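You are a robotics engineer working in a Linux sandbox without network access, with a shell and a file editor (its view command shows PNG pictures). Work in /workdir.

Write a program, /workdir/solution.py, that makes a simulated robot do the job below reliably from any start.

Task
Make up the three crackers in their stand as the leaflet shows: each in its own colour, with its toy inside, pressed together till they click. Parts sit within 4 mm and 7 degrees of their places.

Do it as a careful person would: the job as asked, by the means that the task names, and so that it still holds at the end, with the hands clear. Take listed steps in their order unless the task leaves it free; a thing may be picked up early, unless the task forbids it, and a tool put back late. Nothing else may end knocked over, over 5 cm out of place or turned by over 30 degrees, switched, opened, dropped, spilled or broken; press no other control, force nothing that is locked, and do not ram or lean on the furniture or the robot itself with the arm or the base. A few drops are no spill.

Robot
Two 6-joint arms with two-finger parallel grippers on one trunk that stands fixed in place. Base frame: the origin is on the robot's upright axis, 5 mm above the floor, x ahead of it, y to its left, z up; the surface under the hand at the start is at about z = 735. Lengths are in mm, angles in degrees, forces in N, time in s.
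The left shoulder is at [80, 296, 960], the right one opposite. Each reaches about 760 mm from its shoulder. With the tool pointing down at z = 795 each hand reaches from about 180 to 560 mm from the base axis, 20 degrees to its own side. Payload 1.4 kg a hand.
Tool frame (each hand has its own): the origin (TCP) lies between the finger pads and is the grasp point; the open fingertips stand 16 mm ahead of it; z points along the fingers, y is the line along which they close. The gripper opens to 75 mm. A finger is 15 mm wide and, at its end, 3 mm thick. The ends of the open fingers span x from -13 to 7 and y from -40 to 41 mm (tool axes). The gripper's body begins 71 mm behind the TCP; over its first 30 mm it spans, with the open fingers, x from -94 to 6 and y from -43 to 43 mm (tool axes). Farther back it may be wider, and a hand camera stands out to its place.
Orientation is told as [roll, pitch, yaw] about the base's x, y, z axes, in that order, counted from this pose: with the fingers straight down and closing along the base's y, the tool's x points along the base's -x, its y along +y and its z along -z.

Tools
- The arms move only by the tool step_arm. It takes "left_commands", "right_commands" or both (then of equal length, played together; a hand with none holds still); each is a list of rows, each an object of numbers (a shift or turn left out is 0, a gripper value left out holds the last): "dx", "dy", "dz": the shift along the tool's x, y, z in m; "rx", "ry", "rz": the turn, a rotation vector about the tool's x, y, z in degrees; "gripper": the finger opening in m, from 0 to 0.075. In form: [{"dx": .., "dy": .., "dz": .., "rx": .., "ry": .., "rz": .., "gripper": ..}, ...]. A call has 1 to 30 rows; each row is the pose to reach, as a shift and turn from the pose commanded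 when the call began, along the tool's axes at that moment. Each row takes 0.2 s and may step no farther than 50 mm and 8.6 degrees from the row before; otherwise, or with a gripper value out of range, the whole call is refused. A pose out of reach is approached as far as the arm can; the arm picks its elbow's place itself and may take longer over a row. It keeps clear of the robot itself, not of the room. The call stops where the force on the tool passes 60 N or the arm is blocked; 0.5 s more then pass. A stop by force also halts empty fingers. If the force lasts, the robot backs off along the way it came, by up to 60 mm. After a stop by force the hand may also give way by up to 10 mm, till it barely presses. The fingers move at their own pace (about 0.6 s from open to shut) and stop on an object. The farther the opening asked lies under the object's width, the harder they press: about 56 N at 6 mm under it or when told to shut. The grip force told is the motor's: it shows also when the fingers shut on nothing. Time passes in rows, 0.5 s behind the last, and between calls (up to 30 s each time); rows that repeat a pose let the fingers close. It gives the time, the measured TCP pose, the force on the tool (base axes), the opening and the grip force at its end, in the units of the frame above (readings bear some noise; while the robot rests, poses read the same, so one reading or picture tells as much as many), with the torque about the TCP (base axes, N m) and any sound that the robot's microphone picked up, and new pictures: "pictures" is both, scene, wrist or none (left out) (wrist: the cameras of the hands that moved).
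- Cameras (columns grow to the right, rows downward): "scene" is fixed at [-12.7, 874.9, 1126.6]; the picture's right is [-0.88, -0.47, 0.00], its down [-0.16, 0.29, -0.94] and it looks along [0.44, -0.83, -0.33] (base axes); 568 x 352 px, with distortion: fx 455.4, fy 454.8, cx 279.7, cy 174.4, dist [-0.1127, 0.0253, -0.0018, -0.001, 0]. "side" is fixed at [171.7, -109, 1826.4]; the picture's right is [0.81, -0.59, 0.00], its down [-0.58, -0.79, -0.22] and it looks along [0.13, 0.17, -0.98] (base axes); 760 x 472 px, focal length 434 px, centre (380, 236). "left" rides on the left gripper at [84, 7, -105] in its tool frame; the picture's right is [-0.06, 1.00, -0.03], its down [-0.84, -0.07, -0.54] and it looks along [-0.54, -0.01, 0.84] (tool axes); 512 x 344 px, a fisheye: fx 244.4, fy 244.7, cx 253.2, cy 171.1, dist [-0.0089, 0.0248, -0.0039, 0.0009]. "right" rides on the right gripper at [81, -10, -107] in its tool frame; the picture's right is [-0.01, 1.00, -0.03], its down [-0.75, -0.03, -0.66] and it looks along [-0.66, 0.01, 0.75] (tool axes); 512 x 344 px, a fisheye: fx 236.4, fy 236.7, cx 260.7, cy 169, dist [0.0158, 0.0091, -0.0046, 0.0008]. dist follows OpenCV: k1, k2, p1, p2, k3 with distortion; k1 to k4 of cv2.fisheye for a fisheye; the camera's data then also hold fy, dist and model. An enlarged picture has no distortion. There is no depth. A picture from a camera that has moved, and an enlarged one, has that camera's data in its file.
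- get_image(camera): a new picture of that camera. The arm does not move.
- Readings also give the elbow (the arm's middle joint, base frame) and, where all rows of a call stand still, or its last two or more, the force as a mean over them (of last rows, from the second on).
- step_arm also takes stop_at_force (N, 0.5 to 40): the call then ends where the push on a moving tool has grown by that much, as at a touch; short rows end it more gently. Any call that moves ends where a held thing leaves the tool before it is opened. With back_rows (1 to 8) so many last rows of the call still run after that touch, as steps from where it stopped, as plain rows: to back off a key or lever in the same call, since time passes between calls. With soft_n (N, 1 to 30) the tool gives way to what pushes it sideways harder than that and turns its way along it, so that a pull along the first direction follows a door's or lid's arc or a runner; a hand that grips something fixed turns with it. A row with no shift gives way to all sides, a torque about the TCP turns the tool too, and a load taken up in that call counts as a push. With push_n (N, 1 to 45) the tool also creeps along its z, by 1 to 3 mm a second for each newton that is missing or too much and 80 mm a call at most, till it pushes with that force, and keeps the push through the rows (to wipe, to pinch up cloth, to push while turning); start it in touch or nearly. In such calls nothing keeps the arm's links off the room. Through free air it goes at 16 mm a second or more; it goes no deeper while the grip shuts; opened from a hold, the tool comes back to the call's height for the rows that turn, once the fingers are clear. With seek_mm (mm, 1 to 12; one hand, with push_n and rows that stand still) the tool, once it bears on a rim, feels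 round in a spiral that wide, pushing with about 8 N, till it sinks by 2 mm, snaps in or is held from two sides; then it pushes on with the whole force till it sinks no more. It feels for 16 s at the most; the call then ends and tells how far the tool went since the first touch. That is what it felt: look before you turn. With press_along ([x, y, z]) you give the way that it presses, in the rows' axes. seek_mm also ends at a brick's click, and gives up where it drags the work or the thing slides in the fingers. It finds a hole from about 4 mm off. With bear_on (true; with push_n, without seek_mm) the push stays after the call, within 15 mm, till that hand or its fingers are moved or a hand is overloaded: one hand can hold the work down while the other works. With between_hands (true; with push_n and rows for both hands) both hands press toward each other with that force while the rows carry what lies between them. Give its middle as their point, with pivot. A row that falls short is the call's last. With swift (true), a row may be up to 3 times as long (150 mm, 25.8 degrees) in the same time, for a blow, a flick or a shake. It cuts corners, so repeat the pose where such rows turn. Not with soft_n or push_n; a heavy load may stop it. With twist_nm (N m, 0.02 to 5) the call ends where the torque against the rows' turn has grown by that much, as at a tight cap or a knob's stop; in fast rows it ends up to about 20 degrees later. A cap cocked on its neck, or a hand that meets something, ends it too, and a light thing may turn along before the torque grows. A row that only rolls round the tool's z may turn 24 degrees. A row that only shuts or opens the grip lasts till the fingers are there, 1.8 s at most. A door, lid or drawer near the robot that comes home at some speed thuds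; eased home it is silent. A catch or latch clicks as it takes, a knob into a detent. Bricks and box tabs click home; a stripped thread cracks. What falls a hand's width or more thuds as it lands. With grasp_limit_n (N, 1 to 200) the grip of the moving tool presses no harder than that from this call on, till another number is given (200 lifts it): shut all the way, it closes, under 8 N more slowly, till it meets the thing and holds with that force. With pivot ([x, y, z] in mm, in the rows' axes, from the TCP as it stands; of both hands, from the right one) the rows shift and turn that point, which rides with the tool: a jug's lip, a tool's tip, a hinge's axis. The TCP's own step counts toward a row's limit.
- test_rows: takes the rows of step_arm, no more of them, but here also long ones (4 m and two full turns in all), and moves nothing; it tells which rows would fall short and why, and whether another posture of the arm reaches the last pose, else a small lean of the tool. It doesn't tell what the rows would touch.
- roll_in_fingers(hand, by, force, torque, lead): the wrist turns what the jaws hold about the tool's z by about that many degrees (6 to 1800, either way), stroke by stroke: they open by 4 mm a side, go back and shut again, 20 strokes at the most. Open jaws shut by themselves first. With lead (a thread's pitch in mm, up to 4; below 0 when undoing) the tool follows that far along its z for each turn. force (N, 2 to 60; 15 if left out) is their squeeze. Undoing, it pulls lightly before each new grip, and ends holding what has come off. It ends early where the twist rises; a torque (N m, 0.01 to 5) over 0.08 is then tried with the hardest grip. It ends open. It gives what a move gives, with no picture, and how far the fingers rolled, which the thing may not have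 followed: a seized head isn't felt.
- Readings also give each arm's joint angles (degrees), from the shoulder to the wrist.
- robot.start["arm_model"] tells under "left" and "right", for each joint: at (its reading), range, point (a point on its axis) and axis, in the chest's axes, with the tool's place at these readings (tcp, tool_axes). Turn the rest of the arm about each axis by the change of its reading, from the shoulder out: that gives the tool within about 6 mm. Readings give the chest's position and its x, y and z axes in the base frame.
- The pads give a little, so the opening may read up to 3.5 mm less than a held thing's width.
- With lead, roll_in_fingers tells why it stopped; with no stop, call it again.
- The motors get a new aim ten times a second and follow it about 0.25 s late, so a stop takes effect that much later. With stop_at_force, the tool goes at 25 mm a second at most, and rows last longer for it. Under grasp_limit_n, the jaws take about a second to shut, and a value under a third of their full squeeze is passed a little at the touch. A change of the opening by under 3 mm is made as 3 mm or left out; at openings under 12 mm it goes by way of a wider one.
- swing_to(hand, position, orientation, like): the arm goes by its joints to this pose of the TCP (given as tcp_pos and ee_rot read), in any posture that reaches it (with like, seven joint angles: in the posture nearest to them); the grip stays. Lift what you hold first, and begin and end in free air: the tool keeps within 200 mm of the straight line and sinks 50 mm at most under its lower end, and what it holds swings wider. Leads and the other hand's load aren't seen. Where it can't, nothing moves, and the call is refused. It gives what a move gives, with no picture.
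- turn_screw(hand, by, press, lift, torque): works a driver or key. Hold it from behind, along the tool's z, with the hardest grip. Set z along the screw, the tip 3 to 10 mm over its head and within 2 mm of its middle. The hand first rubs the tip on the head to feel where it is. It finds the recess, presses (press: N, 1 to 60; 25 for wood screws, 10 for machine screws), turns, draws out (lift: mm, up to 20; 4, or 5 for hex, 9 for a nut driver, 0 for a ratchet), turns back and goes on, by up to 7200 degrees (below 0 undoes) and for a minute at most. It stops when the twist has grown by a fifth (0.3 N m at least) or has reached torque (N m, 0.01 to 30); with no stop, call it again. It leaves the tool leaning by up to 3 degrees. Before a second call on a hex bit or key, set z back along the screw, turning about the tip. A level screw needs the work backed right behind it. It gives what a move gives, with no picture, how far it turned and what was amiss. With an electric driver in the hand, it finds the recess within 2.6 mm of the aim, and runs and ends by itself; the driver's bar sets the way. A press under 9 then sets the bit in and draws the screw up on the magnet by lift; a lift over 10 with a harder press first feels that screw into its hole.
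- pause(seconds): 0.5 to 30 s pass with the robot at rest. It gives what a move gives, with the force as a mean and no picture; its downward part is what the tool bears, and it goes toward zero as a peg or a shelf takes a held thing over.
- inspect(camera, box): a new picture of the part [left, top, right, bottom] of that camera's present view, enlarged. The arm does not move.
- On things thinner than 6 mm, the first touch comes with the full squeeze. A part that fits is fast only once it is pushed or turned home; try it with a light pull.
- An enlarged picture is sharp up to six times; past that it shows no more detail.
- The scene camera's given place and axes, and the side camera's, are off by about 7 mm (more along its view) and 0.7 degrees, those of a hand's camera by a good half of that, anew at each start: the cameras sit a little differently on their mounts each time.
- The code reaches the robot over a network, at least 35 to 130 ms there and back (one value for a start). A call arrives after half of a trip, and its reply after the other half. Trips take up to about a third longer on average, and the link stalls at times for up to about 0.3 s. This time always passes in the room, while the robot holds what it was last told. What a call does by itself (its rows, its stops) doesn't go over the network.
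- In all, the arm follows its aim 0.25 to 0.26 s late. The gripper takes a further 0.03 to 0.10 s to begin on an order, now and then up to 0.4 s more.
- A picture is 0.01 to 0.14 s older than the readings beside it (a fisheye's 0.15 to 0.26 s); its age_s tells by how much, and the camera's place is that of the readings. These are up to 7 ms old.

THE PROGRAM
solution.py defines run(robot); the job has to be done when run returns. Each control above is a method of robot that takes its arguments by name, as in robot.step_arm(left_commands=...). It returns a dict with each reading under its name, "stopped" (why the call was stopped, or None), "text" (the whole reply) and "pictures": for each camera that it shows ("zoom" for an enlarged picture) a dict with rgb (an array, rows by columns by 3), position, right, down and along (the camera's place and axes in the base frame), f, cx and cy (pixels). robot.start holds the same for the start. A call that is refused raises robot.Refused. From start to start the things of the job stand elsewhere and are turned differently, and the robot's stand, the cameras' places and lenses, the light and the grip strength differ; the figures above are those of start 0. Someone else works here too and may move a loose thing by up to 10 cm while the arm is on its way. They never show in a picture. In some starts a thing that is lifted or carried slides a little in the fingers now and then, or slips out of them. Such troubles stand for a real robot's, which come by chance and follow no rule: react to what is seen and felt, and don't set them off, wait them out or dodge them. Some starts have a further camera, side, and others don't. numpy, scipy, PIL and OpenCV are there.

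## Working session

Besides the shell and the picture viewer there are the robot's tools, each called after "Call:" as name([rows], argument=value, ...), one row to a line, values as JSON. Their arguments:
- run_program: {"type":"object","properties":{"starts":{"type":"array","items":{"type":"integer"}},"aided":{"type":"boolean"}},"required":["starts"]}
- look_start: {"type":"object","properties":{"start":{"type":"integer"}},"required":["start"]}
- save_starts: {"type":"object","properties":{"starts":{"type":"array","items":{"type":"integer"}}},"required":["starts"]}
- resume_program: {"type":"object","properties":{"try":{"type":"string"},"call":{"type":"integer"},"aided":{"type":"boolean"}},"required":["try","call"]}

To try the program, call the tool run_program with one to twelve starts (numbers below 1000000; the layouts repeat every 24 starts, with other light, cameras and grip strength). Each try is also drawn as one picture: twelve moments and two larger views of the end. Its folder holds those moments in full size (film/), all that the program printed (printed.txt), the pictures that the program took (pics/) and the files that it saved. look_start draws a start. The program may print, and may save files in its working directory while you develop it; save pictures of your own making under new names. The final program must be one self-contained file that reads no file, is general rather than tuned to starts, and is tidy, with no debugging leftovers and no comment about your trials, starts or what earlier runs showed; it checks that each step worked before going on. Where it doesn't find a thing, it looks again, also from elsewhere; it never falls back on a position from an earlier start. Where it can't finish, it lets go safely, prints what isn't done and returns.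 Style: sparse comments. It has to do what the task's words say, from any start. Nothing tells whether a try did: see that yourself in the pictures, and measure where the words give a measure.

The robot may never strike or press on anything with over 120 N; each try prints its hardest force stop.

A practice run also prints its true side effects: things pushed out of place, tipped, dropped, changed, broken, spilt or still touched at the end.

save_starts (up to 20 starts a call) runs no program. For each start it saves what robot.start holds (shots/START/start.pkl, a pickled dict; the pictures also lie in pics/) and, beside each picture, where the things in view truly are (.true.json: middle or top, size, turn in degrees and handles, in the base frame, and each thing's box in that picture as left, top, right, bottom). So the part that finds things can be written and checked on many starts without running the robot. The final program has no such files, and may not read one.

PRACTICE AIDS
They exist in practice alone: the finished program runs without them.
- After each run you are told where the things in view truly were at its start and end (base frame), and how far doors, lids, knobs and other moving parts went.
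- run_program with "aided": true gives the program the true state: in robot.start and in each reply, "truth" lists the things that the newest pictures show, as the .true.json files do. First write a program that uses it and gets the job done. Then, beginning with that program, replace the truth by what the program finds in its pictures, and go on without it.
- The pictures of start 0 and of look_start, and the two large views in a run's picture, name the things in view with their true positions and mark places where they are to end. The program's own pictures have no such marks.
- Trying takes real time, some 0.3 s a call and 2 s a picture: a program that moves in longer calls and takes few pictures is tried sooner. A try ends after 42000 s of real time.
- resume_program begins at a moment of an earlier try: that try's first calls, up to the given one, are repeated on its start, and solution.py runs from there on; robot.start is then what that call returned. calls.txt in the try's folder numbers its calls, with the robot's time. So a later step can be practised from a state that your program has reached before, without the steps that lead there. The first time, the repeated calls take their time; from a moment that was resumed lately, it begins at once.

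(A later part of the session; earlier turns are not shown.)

Call:
run_program(starts=[222,223,224,225,226,227,228,229,230,231,232,233])

```text
start 222: the program ran to its end; ended at 1452 s after 1033 calls; force stops 0; side effects: none; picture: runs/034_start222/film.png
truly, at the start (base frame, mm): cracker stand middle [483.0, 15.0, 759.0], turned -118.0 degrees; red cracker foot middle [506.0, 201.0, 783.0], turned -31.0 degrees; wooden die middle [416.0, -139.0, 759.0], turned -69.0 degrees; green cracker foot middle [306.0, 277.0, 783.0], turned -159.0 degrees; little brass bell middle [324.0, -224.0, 763.0], turned 37.0 degrees; blue cracker foot middle [521.0, 308.0, 783.0], turned 75.0 degrees; toy toadstool middle [428.0, -204.0, 763.0], turned -79.0 degrees; red cracker tube middle [333.0, 131.0, 771.0], turned -160.0 degrees; red cracker crown middle [375.0, -255.0, 772.0], turned -36.0 degrees; green cracker tube middle [352.0, 436.0, 769.0], turned 139.0 degrees; green cracker crown middle [355.0, -160.0, 772.0], turned 158.0 degrees; blue cracker tube middle [428.0, 309.0, 771.0], turned -97.0 degrees; blue cracker crown middle [448.0, -245.0, 772.0], turned 89.0 degrees; cracker board middle [393.0, 54.0, 744.0], turned -92.0 degrees; beeswax candle middle [356.0, -439.0, 750.0], turned 168.0 degrees
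truly, at the end (base frame, mm): cracker stand middle [483.0, 15.0, 759.0], turned -118.0 degrees; red cracker foot middle [532.0, 93.0, 791.0], turned -50.0 degrees; wooden die middle [533.0, 92.0, 837.0], turned -119.0 degrees; green cracker foot middle [489.0, 12.0, 791.0], turned 102.0 degrees; little brass bell middle [491.0, 13.0, 840.0], turned -12.0 degrees; blue cracker foot middle [446.0, -69.0, 791.0], turned 37.0 degrees; toy toadstool middle [446.0, -68.0, 840.0], turned 174.0 degrees; red cracker tube middle [532.0, 93.0, 860.0], turned 32.0 degrees; red cracker crown middle [532.0, 93.0, 928.0], turned -147.0 degrees; green cracker tube middle [489.0, 12.0, 860.0], turned 16.0 degrees; green cracker crown middle [489.0, 12.0, 928.0], turned -167.0 degrees; blue cracker tube middle [446.0, -69.0, 860.0], turned 111.0 degrees; blue cracker crown middle [446.0, -69.0, 928.0], turned -127.0 degrees; beeswax candle middle [356.0, -439.0, 750.0], turned 168.0 degrees; brass candle cup middle [502.0, -556.0, 765.0], turned -93.0 degrees; brass candle cup middle [507.0, -467.0, 765.0], turned -95.0 degrees
All three crackers are made up.

start 223: the program ran to its end; ended at 1546 s after 1110 calls; force stops 0; side effects: none; picture: runs/034_start223/film.png
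truly, at the start (base frame, mm): cracker stand middle [452.0, 134.0, 756.0], turned -103.0 degrees; red cracker foot middle [437.0, -184.0, 778.0], turned -163.0 degrees; wooden die middle [383.0, -66.0, 757.0], turned 58.0 degrees; green cracker foot middle [286.0, 291.0, 778.0], turned -5.0 degrees; little brass bell middle [461.0, -95.0, 760.0], turned 169.0 degrees; blue cracker foot middle [281.0, 120.0, 778.0], turned -167.0 degrees; toy toadstool middle [370.0, -132.0, 760.0], turned 96.0 degrees; red cracker tube middle [245.0, 427.0, 768.0], turned -34.0 degrees; red cracker crown middle [476.0, 360.0, 768.0], turned -53.0 degrees; green cracker tube middle [318.0, 149.0, 768.0], turned -166.0 degrees; green cracker crown middle [408.0, 506.0, 768.0], turned -127.0 degrees; blue cracker tube middle [484.0, -25.0, 768.0], turned 137.0 degrees; blue cracker crown middle [550.0, -140.0, 768.0], turned 4.0 degrees; cracker board middle [401.0, 152.0, 742.0], turned -83.0 degrees; cracker leaflet middle [722.0, 143.0, 871.0], turned -77.0 degrees
truly, at the end (base frame, mm): cracker stand middle [453.0, 134.0, 756.0], turned -103.0 degrees; red cracker foot middle [477.0, 214.0, 786.0], turned -158.0 degrees; wooden die middle [477.0, 214.0, 827.0], turned -105.0 degrees; green cracker foot middle [459.0, 132.0, 786.0], turned -107.0 degrees; little brass bell middle [461.0, 132.0, 831.0], turned 166.0 degrees; blue cracker foot middle [440.0, 50.0, 786.0], turned -149.0 degrees; toy toadstool middle [441.0, 51.0, 830.0], turned 143.0 degrees; red cracker tube middle [477.0, 214.0, 849.0], turned 38.0 degrees; red cracker crown middle [477.0, 214.0, 911.0], turned 100.0 degrees; green cracker tube middle [459.0, 132.0, 849.0], turned 39.0 degrees; green cracker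 crown middle [459.0, 132.0, 911.0], turned 108.0 degrees; blue cracker tube middle [440.0, 50.0, 849.0], turned 154.0 degrees; blue cracker crown middle [440.0, 50.0, 911.0], turned -122.0 degrees
All three crackers are made up.

start 224: the program ran to its end; ended at 1446 s after 898 calls; force stops 0; side effects: none; picture: runs/034_start224/film.png
truly, at the start (base frame, mm): cracker stand middle [438.0, 139.0, 750.0], turned 79.0 degrees; red cracker foot middle [586.0, 203.0, 770.0], turned 178.0 degrees; wooden die middle [369.0, -80.0, 751.0], turned -64.0 degrees; green cracker foot middle [287.0, 456.0, 774.0], turned 142.0 degrees; little brass bell middle [567.0, -134.0, 754.0], turned 76.0 degrees; blue cracker foot middle [514.0, 64.0, 774.0], turned -92.0 degrees; toy toadstool middle [355.0, -239.0, 754.0], turned -135.0 degrees; red cracker tube middle [499.0, 468.0, 762.0], turned -44.0 degrees; red cracker crown middle [422.0, -228.0, 763.0], turned 140.0 degrees; green cracker tube middle [406.0, 335.0, 762.0], turned -164.0 degrees; green cracker crown middle [439.0, -109.0, 763.0], turned 18.0 degrees; blue cracker tube middle [295.0, 386.0, 762.0], turned 137.0 degrees; blue cracker crown middle [522.0, -220.0, 763.0], turned -2.0 degrees; cracker board middle [422.0, 117.0, 736.0], turned -84.0 degrees; brass candle cup middle [605.0, -388.0, 756.0], turned -86.0 degrees; brass candle cup middle [613.0, -475.0, 756.0], turned -87.0 degrees
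truly, at the end (base frame, mm): cracker stand middle [438.0, 139.0, 750.0], turned 79.0 degrees; red cracker foot middle [416.0, 51.0, 782.0], turned 158.0 degrees; wooden die middle [415.0, 51.0, 827.0], turned 79.0 degrees; green cracker foot middle [433.0, 140.0, 782.0], turned 150.0 degrees; little brass bell middle [432.0, 141.0, 831.0], turned 125.0 degrees; blue cracker foot middle [450.0, 230.0, 782.0], turned -73.0 degrees; toy toadstool middle [450.0, 229.0, 830.0], turned -35.0 degrees; red cracker tube middle [416.0, 51.0, 850.0], turned 129.0 degrees; red cracker crown middle [416.0, 51.0, 917.0], turned -120.0 degrees; green cracker tube middle [433.0, 140.0, 850.0], turned 28.0 degrees; green cracker crown middle [433.0, 140.0, 917.0], turned -90.0 degrees; blue cracker tube middle [450.0, 230.0, 850.0], turned 119.0 degrees; blue cracker crown middle [450.0, 230.0, 917.0], turned -140.0 degrees
All three crackers are made up.

start 225: the program ran to its end; ended at 1851 s after 1210 calls; force stops 0; side effects: none; picture: runs/034_start225/film.png
truly, at the start (base frame, mm): cracker stand middle [441.0, 65.0, 761.0], turned -81.0 degrees; red cracker foot middle [368.0, 231.0, 785.0], turned 129.0 degrees; wooden die middle [399.0, -110.0, 761.0], turned 174.0 degrees; green cracker foot middle [296.0, 273.0, 785.0], turned -113.0 degrees; little brass bell middle [442.0, -154.0, 765.0], turned 125.0 degrees; blue cracker foot middle [319.0, 76.0, 785.0], turned 162.0 degrees; toy toadstool middle [612.0, -314.0, 756.0], turned 2.0 degrees; red cracker tube middle [437.0, 349.0, 773.0], turned 26.0 degrees; red cracker crown middle [354.0, -184.0, 774.0], turned -61.0 degrees; green cracker tube middle [463.0, 232.0, 773.0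], turned -82.0 degrees; green cracker crown middle [568.0, -167.0, 774.0], turned -1.0 degrees; blue cracker tube middle [322.0, 154.0, 773.0], turned -54.0 degrees; blue cracker crown middle [549.0, -308.0, 769.0], turned -132.0 degrees; cracker board middle [417.0, 58.0, 746.0], turned -79.0 degrees; cracker leaflet middle [726.0, 75.0, 874.0], turned -85.0 degrees
truly, at the end (base frame, mm): cracker stand middle [442.0, 65.0, 761.0], turned -81.0 degrees; red cracker foot middle [433.0, 159.0, 794.0], turned 111.0 degrees; wooden die middle [433.0, 158.0, 840.0], turned -81.0 degrees; green cracker foot middle [448.0, 66.0, 794.0], turned 147.0 degrees; little brass bell middle [450.0, 65.0, 844.0], turned 95.0 degrees; blue cracker foot middle [464.0, -27.0, 794.0], turned -129.0 degrees; toy toadstool middle [464.0, -26.0, 844.0], turned 90.0 degrees; red cracker tube middle [433.0, 159.0, 864.0], turned 30.0 degrees; red cracker crown middle [433.0, 159.0, 935.0], turned 73.0 degrees; green cracker tube middle [448.0, 66.0, 864.0], turned -100.0 degrees; green cracker crown middle [448.0, 66.0, 935.0], turned -128.0 degrees; blue cracker tube middle [464.0, -27.0, 864.0], turned 60.0 degrees; blue cracker crown middle [464.0, -27.0, 935.0], turned -113.0 degrees
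Looking again: the left arm was stopped: stopped in row 11 (left hand): the held thing left the tool; the commanded pose is now the measured one.
Looking again: the right arm was stopped: stopped in row 7 (right hand): the held thing left the tool; the commanded pose is now the measured one.
All three crackers are made up.

start 226: the program ran to its end; ended at 1506 s after 1019 calls; force stops 0; side effects: none; picture: runs/034_start226/film.png
truly, at the start (base frame, mm): cracker stand middle [399.0, -66.0, 763.0], turned -88.0 degrees; red cracker foot middle [356.0, 187.0, 788.0], turned -9.0 degrees; wooden die middle [408.0, -379.0, 764.0], turned 175.0 degrees; green cracker foot middle [307.0, 267.0, 788.0], turned -132.0 degrees; little brass bell middle [351.0, -231.0, 767.0], turned 179.0 degrees; blue cracker foot middle [246.0, -125.0, 788.0], turned -135.0 degrees; toy toadstool middle [409.0, -282.0, 767.0], turned 97.0 degrees; red cracker tube middle [261.0, 85.0, 776.0], turned 157.0 degrees; red cracker crown middle [244.0, -262.0, 776.0], turned 75.0 degrees; green cracker tube middle [537.0, 232.0, 776.0], turned -176.0 degrees; green cracker crown middle [301.0, -376.0, 776.0], turned -67.0 degrees; blue cracker tube middle [457.0, 242.0, 776.0], turned 167.0 degrees; blue cracker crown middle [310.0, -303.0, 776.0], turned -109.0 degrees; cracker board middle [364.0, -44.0, 748.0], turned -102.0 degrees; cracker leaflet middle [696.0, -90.0, 876.0], turned -107.0 degrees
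truly, at the end (base frame, mm): cracker stand middle [399.0, -66.0, 763.0], turned -88.0 degrees; red cracker foot middle [403.0, 29.0, 796.0], turned -28.0 degrees; wooden die middle [403.0, 29.0, 843.0], turned -88.0 degrees; green cracker foot middle [406.0, -66.0, 796.0], turned 90.0 degrees; little brass bell middle [405.0, -67.0, 847.0], turned -169.0 degrees; blue cracker foot middle [409.0, -161.0, 796.0], turned -83.0 degrees; toy toadstool middle [409.0, -160.0, 847.0], turned 60.0 degrees; red cracker tube middle [403.0, 29.0, 867.0], turned 22.0 degrees; red cracker crown middle [403.0, 29.0, 938.0], turned -124.0 degrees; green cracker tube middle [406.0, -66.0, 867.0], turned 33.0 degrees; green cracker crown middle [406.0, -66.0, 938.0], turned 153.0 degrees; blue cracker tube middle [409.0, -161.0, 867.0], turned 31.0 degrees; blue cracker crown middle [409.0, -161.0, 938.0], turned -33.0 degrees; brass candle cup middle [395.0, -558.0, 768.0], turned -102.0 degrees; brass candle cup middle [377.0, -642.0, 768.0], turned -102.0 degrees; brass candle cup middle [464.0, -572.0, 768.0], turned -101.0 degrees
Looking again: the blue crown is not where it was.
All three crackers are made up.

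start 227: the program ran to its end; ended at 1626 s after 1072 calls; force stops 0; side effects: none; picture: runs/034_start227/film.png
truly, at the start (base frame, mm): cracker stand middle [429.0, -110.0, 766.0], turned -49.0 degrees; red cracker foot middle [543.0, 72.0, 789.0], turned -16.0 degrees; wooden die middle [276.0, -482.0, 758.0], turned -162.0 degrees; green cracker foot middle [279.0, -169.0, 789.0], turned -39.0 degrees; little brass bell middle [327.0, -287.0, 770.0], turned 115.0 degrees; blue cracker foot middle [370.0, 112.0, 789.0], turned 178.0 degrees; toy toadstool middle [289.0, -371.0, 769.0], turned -167.0 degrees; red cracker tube middle [571.0, 193.0, 778.0], turned 94.0 degrees; red cracker crown middle [411.0, -388.0, 778.0], turned 156.0 degrees; green cracker tube middle [459.0, 155.0, 778.0], turned -149.0 degrees; green cracker crown middle [194.0, -390.0, 775.0], turned -132.0 degrees; blue cracker tube middle [469.0, 240.0, 769.0], turned 76.0 degrees; blue cracker crown middle [391.0, -516.0, 773.0], turned -166.0 degrees; brass candle cup middle [291.0, -683.0, 764.0], turned -49.0 degrees; brass candle cup middle [454.0, -679.0, 773.0], turned -70.0 degrees; brass candle cup middle [356.0, -753.0, 773.0], turned -99.0 degrees
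truly, at the end (base frame, mm): cracker stand middle [429.0, -110.0, 766.0], turned -49.0 degrees; red cracker foot middle [375.0, -40.0, 797.0], turned -84.0 degrees; wooden die middle [375.0, -40.0, 841.0], turned -49.0 degrees; green cracker foot middle [434.0, -106.0, 797.0], turned -117.0 degrees; little brass bell middle [434.0, -105.0, 844.0], turned -74.0 degrees; blue cracker foot middle [492.0, -173.0, 797.0], turned 100.0 degrees; toy toadstool middle [493.0, -173.0, 844.0], turned -14.0 degrees; red cracker tube middle [375.0, -40.0, 863.0], turned 12.0 degrees; red cracker crown middle [375.0, -40.0, 929.0], turned -119.0 degrees; green cracker tube middle [434.0, -106.0, 863.0], turned 94.0 degrees; green cracker crown middle [434.0, -106.0, 929.0], turned 175.0 degrees; blue cracker tube middle [492.0, -173.0, 863.0], turned 0.0 degrees; blue cracker crown middle [492.0, -173.0, 929.0], turned -148.0 degrees; brass candle cup middle [291.0, -683.0, 764.0], turned -49.0 degrees; brass candle cup middle [356.0, -753.0, 773.0], turned -99.0 degrees; brass candle cup middle [454.0, -679.0, 773.0], turned -70.0 degrees
Looking again: the green crown is not where it was.
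All three crackers are made up.

start 228: the program ran to its end; ended at 1823 s after 1167 calls; force stops 0; side effects: none; picture: runs/034_start228/film.png
truly, at the start (base frame, mm): cracker stand middle [379.0, -127.0, 754.0], turned -136.0 degrees; red cracker foot middle [473.0, 87.0, 778.0], turned -62.0 degrees; wooden die middle [203.0, -369.0, 754.0], turned 115.0 degrees; green cracker foot middle [280.0, -426.0, 778.0], turned -64.0 degrees; little brass bell middle [407.0, -360.0, 758.0], turned 110.0 degrees; blue cracker foot middle [358.0, 120.0, 778.0], turned 31.0 degrees; toy toadstool middle [195.0, -469.0, 757.0], turned -152.0 degrees; red cracker tube middle [678.0, 75.0, 758.0], turned -28.0 degrees; red cracker crown middle [294.0, -513.0, 763.0], turned -46.0 degrees; green cracker tube middle [334.0, 193.0, 766.0], turned -180.0 degrees; green cracker crown middle [384.0, 62.0, 778.0], turned 9.0 degrees; blue cracker tube middle [419.0, 244.0, 758.0], turned 86.0 degrees; blue cracker crown middle [277.0, -336.0, 767.0], turned -94.0 degrees; brass candle cup middle [388.0, -689.0, 759.0], turned -100.0 degrees; brass candle cup middle [456.0, -701.0, 759.0], turned -99.0 degrees; cracker leaflet middle [595.0, -285.0, 868.0], turned -103.0 degrees
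truly, at the end (base frame, mm): cracker stand middle [379.0, -127.0, 754.0], turned -135.0 degrees; red cracker foot middle [449.0, -66.0, 786.0], turned -77.0 degrees; wooden die middle [447.0, -66.0, 831.0], turned -135.0 degrees; green cracker foot middle [383.0, -130.0, 786.0], turned -80.0 degrees; little brass bell middle [384.0, -130.0, 835.0], turned -36.0 degrees; blue cracker foot middle [319.0, -195.0, 786.0], turned 45.0 degrees; toy toadstool middle [320.0, -195.0, 834.0], turned 53.0 degrees; red cracker tube middle [449.0, -66.0, 854.0], turned 52.0 degrees; red cracker crown middle [449.0, -66.0, 922.0], turned 133.0 degrees; green cracker tube middle [383.0, -130.0, 854.0], turned 35.0 degrees; green cracker crown middle [383.0, -130.0, 922.0], turned -37.0 degrees; blue cracker tube middle [319.0, -195.0, 854.0], turned 148.0 degrees; blue cracker crown middle [319.0, -195.0, 922.0], turned 110.0 degrees; brass candle cup middle [388.0, -689.0, 759.0], turned -100.0 degrees; brass candle cup middle [372.0, -773.0, 759.0], turned -100.0 degrees; brass candle cup middle [456.0, -701.0, 759.0], turned -99.0 degrees
Looking again: the left arm was stopped: stopped in row 1 (left hand): the held thing left the tool; the commanded pose is now the measured one.
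All three crackers are made up.

start 229: the program ran to its end; ended at 1366 s after 948 calls; force stops 0; side effects: none; picture: runs/034_start229/film.png
truly, at the start (base frame, mm): cracker stand middle [375.0, 11.0, 759.0], turned 13.0 degrees; red cracker foot middle [447.0, 141.0, 783.0], turned -71.0 degrees; wooden die middle [379.0, -230.0, 760.0], turned 163.0 degrees; green cracker foot middle [316.0, 206.0, 783.0], turned 50.0 degrees; little brass bell middle [420.0, -157.0, 763.0], turned 172.0 degrees; blue cracker foot middle [384.0, 230.0, 783.0], turned -128.0 degrees; toy toadstool middle [315.0, -173.0, 763.0], turned 41.0 degrees; red cracker tube middle [509.0, 238.0, 772.0], turned -150.0 degrees; red cracker crown middle [243.0, -350.0, 769.0], turned -61.0 degrees; green cracker tube middle [484.0, 371.0, 768.0], turned 136.0 degrees; green cracker crown middle [252.0, -217.0, 772.0], turned 1.0 degrees; blue cracker tube middle [382.0, 380.0, 768.0], turned -42.0 degrees; blue cracker crown middle [474.0, -193.0, 772.0], turned -152.0 degrees; cracker board middle [381.0, -7.0, 744.0], turned -97.0 degrees; cracker leaflet middle [679.0, 2.0, 872.0], turned -95.0 degrees
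truly, at the end (base frame, mm): cracker stand middle [375.0, 12.0, 759.0], turned 13.0 degrees; red cracker foot middle [283.0, -2.0, 792.0], turned -98.0 degrees; wooden die middle [283.0, -3.0, 838.0], turned 13.0 degrees; green cracker foot middle [374.0, 18.0, 792.0], turned 83.0 degrees; little brass bell middle [374.0, 18.0, 842.0], turned -115.0 degrees; blue cracker foot middle [465.0, 39.0, 792.0], turned 166.0 degrees; toy toadstool middle [465.0, 40.0, 841.0], turned 104.0 degrees; red cracker tube middle [283.0, -2.0, 861.0], turned -7.0 degrees; red cracker crown middle [283.0, -2.0, 931.0], turned -88.0 degrees; green cracker tube middle [374.0, 18.0, 861.0], turned 29.0 degrees; green cracker crown middle [374.0, 18.0, 931.0], turned -108.0 degrees; blue cracker tube middle [465.0, 39.0, 861.0], turned 0.0 degrees; blue cracker crown middle [465.0, 39.0, 931.0], turned -145.0 degrees; brass candle cup middle [450.0, -536.0, 764.0], turned -96.0 degrees; brass candle cup middle [439.0, -621.0, 764.0], turned -97.0 degrees; brass candle cup middle [518.0, -545.0, 764.0], turned -96.0 degrees
All three crackers are made up.

start 230: the program ran to its end; ended at 1597 s after 1082 calls; force stops 0; side effects: none; picture: runs/034_start230/film.png
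truly, at the start (base frame, mm): cracker stand middle [484.0, -140.0, 757.0], turned -111.0 degrees; red cracker foot middle [352.0, -29.0, 779.0], turned -149.0 degrees; wooden die middle [388.0, -316.0, 758.0], turned -47.0 degrees; green cracker foot middle [612.0, 156.0, 779.0], turned 64.0 degrees; little brass bell middle [452.0, -309.0, 761.0], turned -111.0 degrees; blue cracker foot middle [518.0, 266.0, 779.0], turned 95.0 degrees; toy toadstool middle [496.0, -320.0, 761.0], turned -14.0 degrees; red cracker tube middle [606.0, -72.0, 769.0], turned 133.0 degrees; red cracker crown middle [312.0, -428.0, 765.0], turned -171.0 degrees; green cracker tube middle [572.0, 223.0, 769.0], turned -133.0 degrees; green cracker crown middle [425.0, -356.0, 769.0], turned 69.0 degrees; blue cracker tube middle [525.0, -440.0, 769.0], turned 33.0 degrees; blue cracker crown middle [463.0, 180.0, 769.0], turned 69.0 degrees; cracker board middle [473.0, -75.0, 744.0], turned -100.0 degrees
truly, at the end (base frame, mm): cracker stand middle [484.0, -140.0, 757.0], turned -111.0 degrees; red cracker foot middle [521.0, -64.0, 787.0], turned 131.0 degrees; wooden die middle [520.0, -66.0, 828.0], turned -110.0 degrees; green cracker foot middle [490.0, -141.0, 787.0], turned 23.0 degrees; little brass bell middle [490.0, -141.0, 831.0], turned -61.0 degrees; blue cracker foot middle [460.0, -219.0, 787.0], turned 64.0 degrees; toy toadstool middle [460.0, -219.0, 831.0], turned -4.0 degrees; red cracker tube middle [521.0, -64.0, 849.0], turned 20.0 degrees; red cracker crown middle [521.0, -64.0, 911.0], turned -164.0 degrees; green cracker tube middle [490.0, -141.0, 849.0], turned 79.0 degrees; green cracker crown middle [490.0, -141.0, 911.0], turned 161.0 degrees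; blue cracker tube middle [460.0, -219.0, 849.0], turned 47.0 degrees; blue cracker crown middle [460.0, -219.0, 911.0], turned 130.0 degrees; brass candle cup middle [459.0, -661.0, 766.0], turned -88.0 degrees; brass candle cup middle [510.0, -598.0, 766.0], turned -145.0 degrees
All three crackers are made up.

start 231: the program ran to its end; ended at 1426 s after 924 calls; force stops 0; side effects: none; picture: runs/034_start231/film.png
truly, at the start (base frame, mm): cracker stand middle [432.0, 0.0, 760.0], turned -83.0 degrees; red cracker foot middle [466.0, 279.0, 782.0], turned -29.0 degrees; wooden die middle [326.0, -240.0, 760.0], turned 94.0 degrees; green cracker foot middle [516.0, 30.0, 782.0], turned -20.0 degrees; little brass bell middle [470.0, -270.0, 763.0], turned -9.0 degrees; blue cracker foot middle [332.0, 6.0, 782.0], turned 63.0 degrees; toy toadstool middle [344.0, -199.0, 763.0], turned -109.0 degrees; red cracker tube middle [225.0, 271.0, 771.0], turned 68.0 degrees; red cracker crown middle [537.0, -339.0, 772.0], turned 110.0 degrees; green cracker tube middle [416.0, 348.0, 771.0], turned -160.0 degrees; green cracker crown middle [421.0, -309.0, 771.0], turned -130.0 degrees; blue cracker tube middle [338.0, 156.0, 771.0], turned 146.0 degrees; blue cracker crown middle [459.0, -382.0, 768.0], turned -59.0 degrees; cracker board middle [388.0, -21.0, 746.0], turned -81.0 degrees; cracker leaflet middle [680.0, 47.0, 874.0], turned -82.0 degrees
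truly, at the end (base frame, mm): cracker stand middle [432.0, 0.0, 760.0], turned -83.0 degrees; red cracker foot middle [428.0, 85.0, 789.0], turned -70.0 degrees; wooden die middle [430.0, 84.0, 831.0], turned -83.0 degrees; green cracker foot middle [438.0, 1.0, 789.0], turned -33.0 degrees; little brass bell middle [438.0, 1.0, 834.0], turned 28.0 degrees; blue cracker foot middle [448.0, -83.0, 789.0], turned 89.0 degrees; toy toadstool middle [448.0, -83.0, 834.0], turned 79.0 degrees; red cracker tube middle [428.0, 85.0, 852.0], turned 28.0 degrees; red cracker crown middle [428.0, 85.0, 915.0], turned -151.0 degrees; green cracker tube middle [438.0, 1.0, 852.0], turned 26.0 degrees; green cracker crown middle [438.0, 1.0, 915.0], turned 147.0 degrees; blue cracker tube middle [448.0, -83.0, 852.0], turned 67.0 degrees; blue cracker crown middle [448.0, -83.0, 915.0], turned -128.0 degrees
All three crackers are made up.

start 232: the program ran to its end; ended at 1327 s after 927 calls; force stops 0; side effects: none; picture: runs/034_start232/film.png
truly, at the start (base frame, mm): cracker stand middle [337.0, -4.0, 767.0], turned 128.0 degrees; red cracker foot middle [363.0, 221.0, 790.0], turned -129.0 degrees; wooden die middle [279.0, -198.0, 767.0], turned 164.0 degrees; green cracker foot middle [270.0, 163.0, 790.0], turned 123.0 degrees; little brass bell middle [467.0, -164.0, 771.0], turned -78.0 degrees; blue cracker foot middle [427.0, 249.0, 790.0], turned -50.0 degrees; toy toadstool middle [310.0, -224.0, 770.0], turned 112.0 degrees; red cracker tube middle [444.0, 375.0, 779.0], turned 178.0 degrees; red cracker crown middle [258.0, -280.0, 779.0], turned 164.0 degrees; green cracker tube middle [284.0, 321.0, 779.0], turned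 -119.0 degrees; green cracker crown middle [384.0, -166.0, 779.0], turned 118.0 degrees; blue cracker tube middle [346.0, 371.0, 779.0], turned 70.0 degrees; blue cracker crown middle [435.0, -291.0, 779.0], turned 146.0 degrees; cracker board middle [347.0, 39.0, 752.0], turned -92.0 degrees; brass candle cup middle [458.0, -457.0, 771.0], turned -93.0 degrees; cracker leaflet middle [696.0, 75.0, 880.0], turned -97.0 degrees
truly, at the end (base frame, mm): cracker stand middle [338.0, -4.0, 767.0], turned 128.0 degrees; red cracker foot middle [388.0, -76.0, 797.0], turned -141.0 degrees; wooden die middle [387.0, -76.0, 841.0], turned 128.0 degrees; green cracker foot middle [333.0, -8.0, 797.0], turned 171.0 degrees; little brass bell middle [333.0, -7.0, 844.0], turned -30.0 degrees; blue cracker foot middle [279.0, 60.0, 797.0], turned -82.0 degrees; toy toadstool middle [279.0, 61.0, 844.0], turned 50.0 degrees; red cracker tube middle [388.0, -76.0, 863.0], turned 8.0 degrees; red cracker crown middle [388.0, -76.0, 928.0], turned -122.0 degrees; green cracker tube middle [333.0, -8.0, 863.0], turned -30.0 degrees; green cracker crown middle [333.0, -8.0, 928.0], turned -151.0 degrees; blue cracker tube middle [279.0, 60.0, 863.0], turned -1.0 degrees; blue cracker crown middle [279.0, 60.0, 928.0], turned -101.0 degrees; brass candle cup middle [454.0, -544.0, 771.0], turned -90.0 degrees; brass candle cup middle [458.0, -457.0, 771.0], turned -93.0 degrees; brass candle cup middle [517.0, -472.0, 771.0], turned -83.0 degrees
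All three crackers are made up.

start 233: the simulator could not run this start; take another
```

View /workdir/runs/034_start225/film.png

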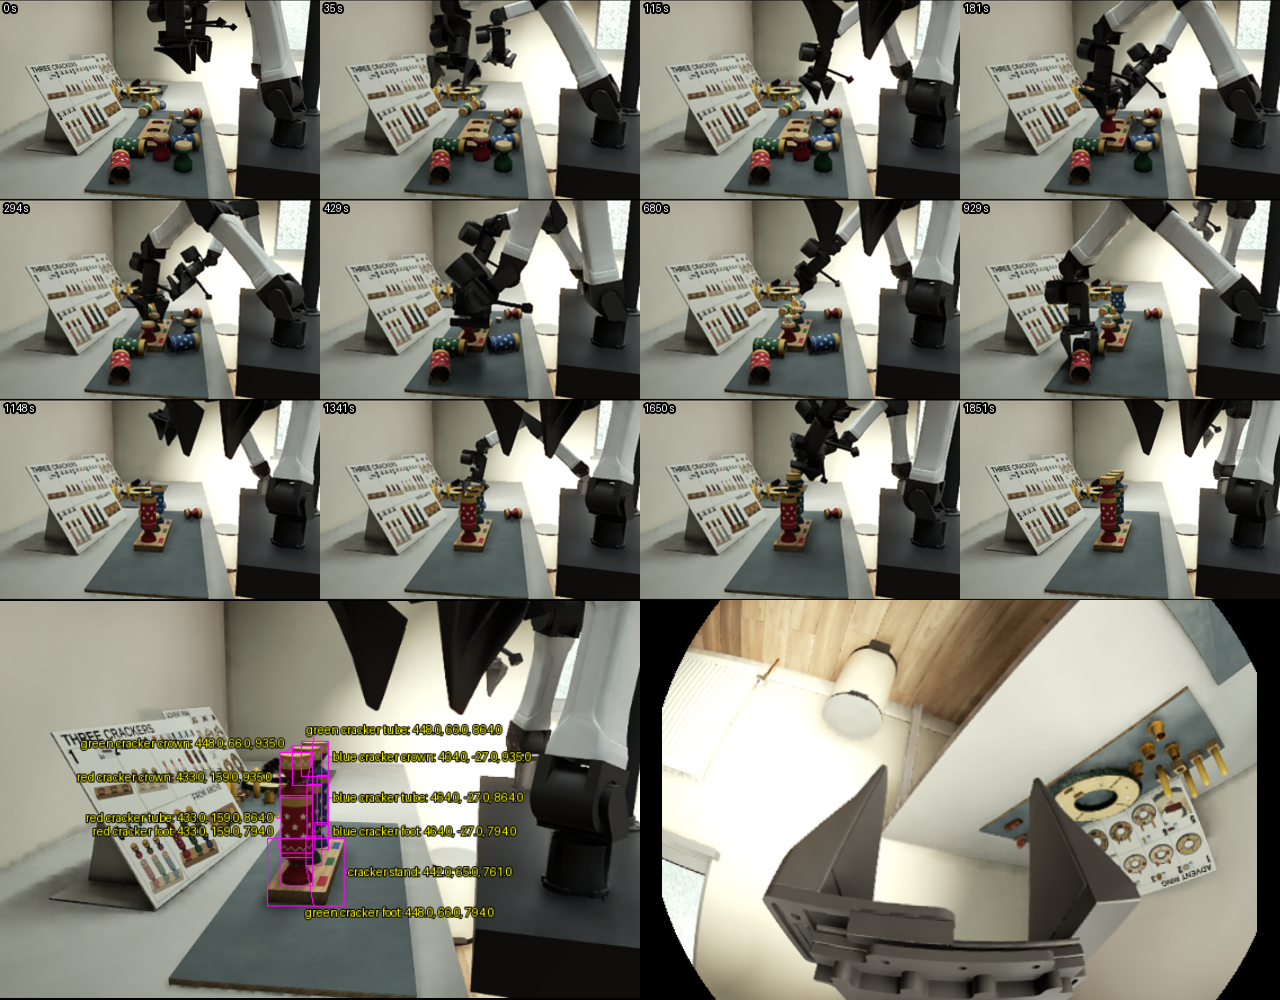

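```bash
cd /workdir; cp solution.py dev/solution_034.py; ls runs/034_start225 | head; grep -c . runs/034_start225/calls.txt; grep -l thud runs/034_*/calls.txt; sed -n 100,103p runs/034_start225/calls.txt
```

```text
calls.txt
film
film.png
pics
printed.txt
solution.py
1210
100 194.2 s step_arm
101 195.1 s step_arm
102 195.2 s inspect
103 195.3 s inspect
```

Call:
run_program(starts=[234,235,236,237,238,239,240,241,242,243,244,245])

```text
start 234: the simulator could not run this start; take another

start 235: the simulator could not run this start; take another

start 236: the simulator could not run this start; take another

start 237: the simulator could not run this start; take another

start 238: the simulator could not run this start; take another

start 239: the simulator could not run this start; take another

start 240: the simulator could not run this start; take another

start 241: the simulator could not run this start; take another

start 242: the simulator could not run this start; take another

start 243: the simulator could not run this start; take another

start 244: the simulator could not run this start; take another

start 245: the simulator could not run this start; take another
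```

```bash
cd /workdir; df -h /workdir /tmp | cat; df -i /workdir | tail -1; du -sh runs shots 2>/dev/null; free -m; ls -d runs/03[45]*; ls -la runs/034_start233 runs/035_start234 2>&1 | head -20; cmp solution.py dev/solution_034.py && echo same; ps aux --sort=-%mem | head -5 | cut -c1-200
```

```text
Filesystem      Size  Used Avail Use% Mounted on
/dev/vda        252G   25G   57G  31% /
/dev/vda        252G   25G   57G  31% /
/dev/vda       16777216 116073 16661143    1% /
22G	runs
236M	shots
               total        used        free      shared  buff/cache   available
Mem:            3983         416        3406          13         455        3566
Swap:              0           0           0
runs/034_start222
runs/034_start223
runs/034_start224
runs/034_start225
runs/034_start226
runs/034_start227
runs/034_start228
runs/034_start229
runs/034_start230
runs/034_start231
runs/034_start232
runs/035_start234
runs/035_start235
runs/035_start236
runs/035_start237
runs/035_start238
runs/035_start239
runs/035_start240
runs/035_start241
runs/035_start242
runs/035_start243
ls: cannot access 'runs/034_start233': No such file or directory
runs/035_start234:
total 124
drwxr-xr-x   4 agent agent   4096 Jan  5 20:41 .
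drwxr-xr-x 144 agent agent   4096 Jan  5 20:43 ..
drwxr-xr-x   2 agent agent   4096 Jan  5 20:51 .link
drwxr-xr-x   2 agent agent   4096 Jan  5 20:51 pics
-rw-r--r--   1 agent agent      0 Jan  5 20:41 printed.txt
-rw-r--r--   1 agent agent 109513 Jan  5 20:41 solution.py
same
USER       PID %CPU %MEM    VSZ   RSS TTY      STAT START   TIME COMMAND
root         1  0.5  0.3  67788 15004 ?        S<Ll Jan04   6:54 /process_api --firecracker-init --addr 0.0.0.0:2024 --max-ws-buffer-size 32768 --block-local-connections --log-vsock-port 5002 --contro
agent      450  0.0  0.1   6000  4984 ?        Ss   Jan04   0:00 bash /dev/fd/3
agent    14689  0.0  0.1   7112  4188 ?        R    20:54   0:00 ps aux --sort=-%mem
```

Call:
look_start(start=3)

```text
t: 0.0
left_tcp_pos: [322.5, 91.1, 965.6]
left_ee_rot: [0.2, -0.4, -0.1]
left_wrist_force: [0.3, -0.2, -0.6]
left_torque: [0.0, 0.02, -0.01]
left_finger_gap: 75.0
left_gripper_force: 0.1
left_joint angles: [34.4, 21.8, 0.0, 81.7, 76.3, 90.4, 34.4]
left_elbow: [156.9, 233.0, 1204.8]
right_tcp_pos: [284.8, -173.5, 992.3]
right_ee_rot: [0.5, -0.1, 0.1]
right_wrist_force: [0.3, 0.2, 0.6]
right_torque: [-0.04, -0.01, 0.03]
right_finger_gap: 75.0
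right_gripper_force: 0.2
right_joint angles: [25.0, 5.2, 0.0, 96.4, 78.2, 89.6, 24.9]
right_elbow: [100.0, -281.0, 1222.9]
chest position: [-0.1, 0.1, 959.9]
chest axes: [[1.0, -0.0004, 0.0], [0.0004, 1.0, 0.0], [0.0, 0.0, 1.0]]
pictures: runs/036_start3/pics/000_scene.png, runs/036_start3/pics/000_right.png, runs/036_start3/pics/000_left.png, runs/036_start3/pics/000_side.png
```

```bash
cd /workdir && for d in runs/035_*; do echo $d $(ls $d/pics | wc -l) $(stat -c %y $d/solution.py | cut -c12-19) $(stat -c %y $d/pics | cut -c12-19) $(cat $d/printed.txt | wc -c); done; du -sh runs/034_start222 runs/033_start121; for p in $(ls runs | cut -c1-3 | sort -u); do echo -n "$p:$(du -smc runs/${p}_* | tail -1 | cut -f1) "; done
```

```text
runs/035_start234 66 20:41:36 20:51:53 0
runs/035_start235 56 20:43:03 20:51:15 0
runs/035_start236 84 20:41:31 20:51:59 0
runs/035_start237 60 20:43:04 20:51:57 0
runs/035_start238 66 20:41:29 20:51:54 0
runs/035_start239 62 20:42:15 20:51:41 0
runs/035_start240 62 20:42:26 20:51:52 0
runs/035_start241 74 20:41:33 20:51:56 0
runs/035_start242 64 20:42:22 20:51:48 0
runs/035_start243 62 20:42:20 20:51:43 0
100M	runs/034_start222
226M	runs/033_start121
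003:13 004:56 005:111 006:396 007:9 008:21 009:5 010:11 011:591 012:567 013:60 014:748 015:13 016:881 017:1684 019:6 020:2651 021:32 022:121 023:121 024:2849 025:41 026:2553 027:1393 028:6 031:8 032:2965 033:2902 034:1083 035:125 036:2 
```

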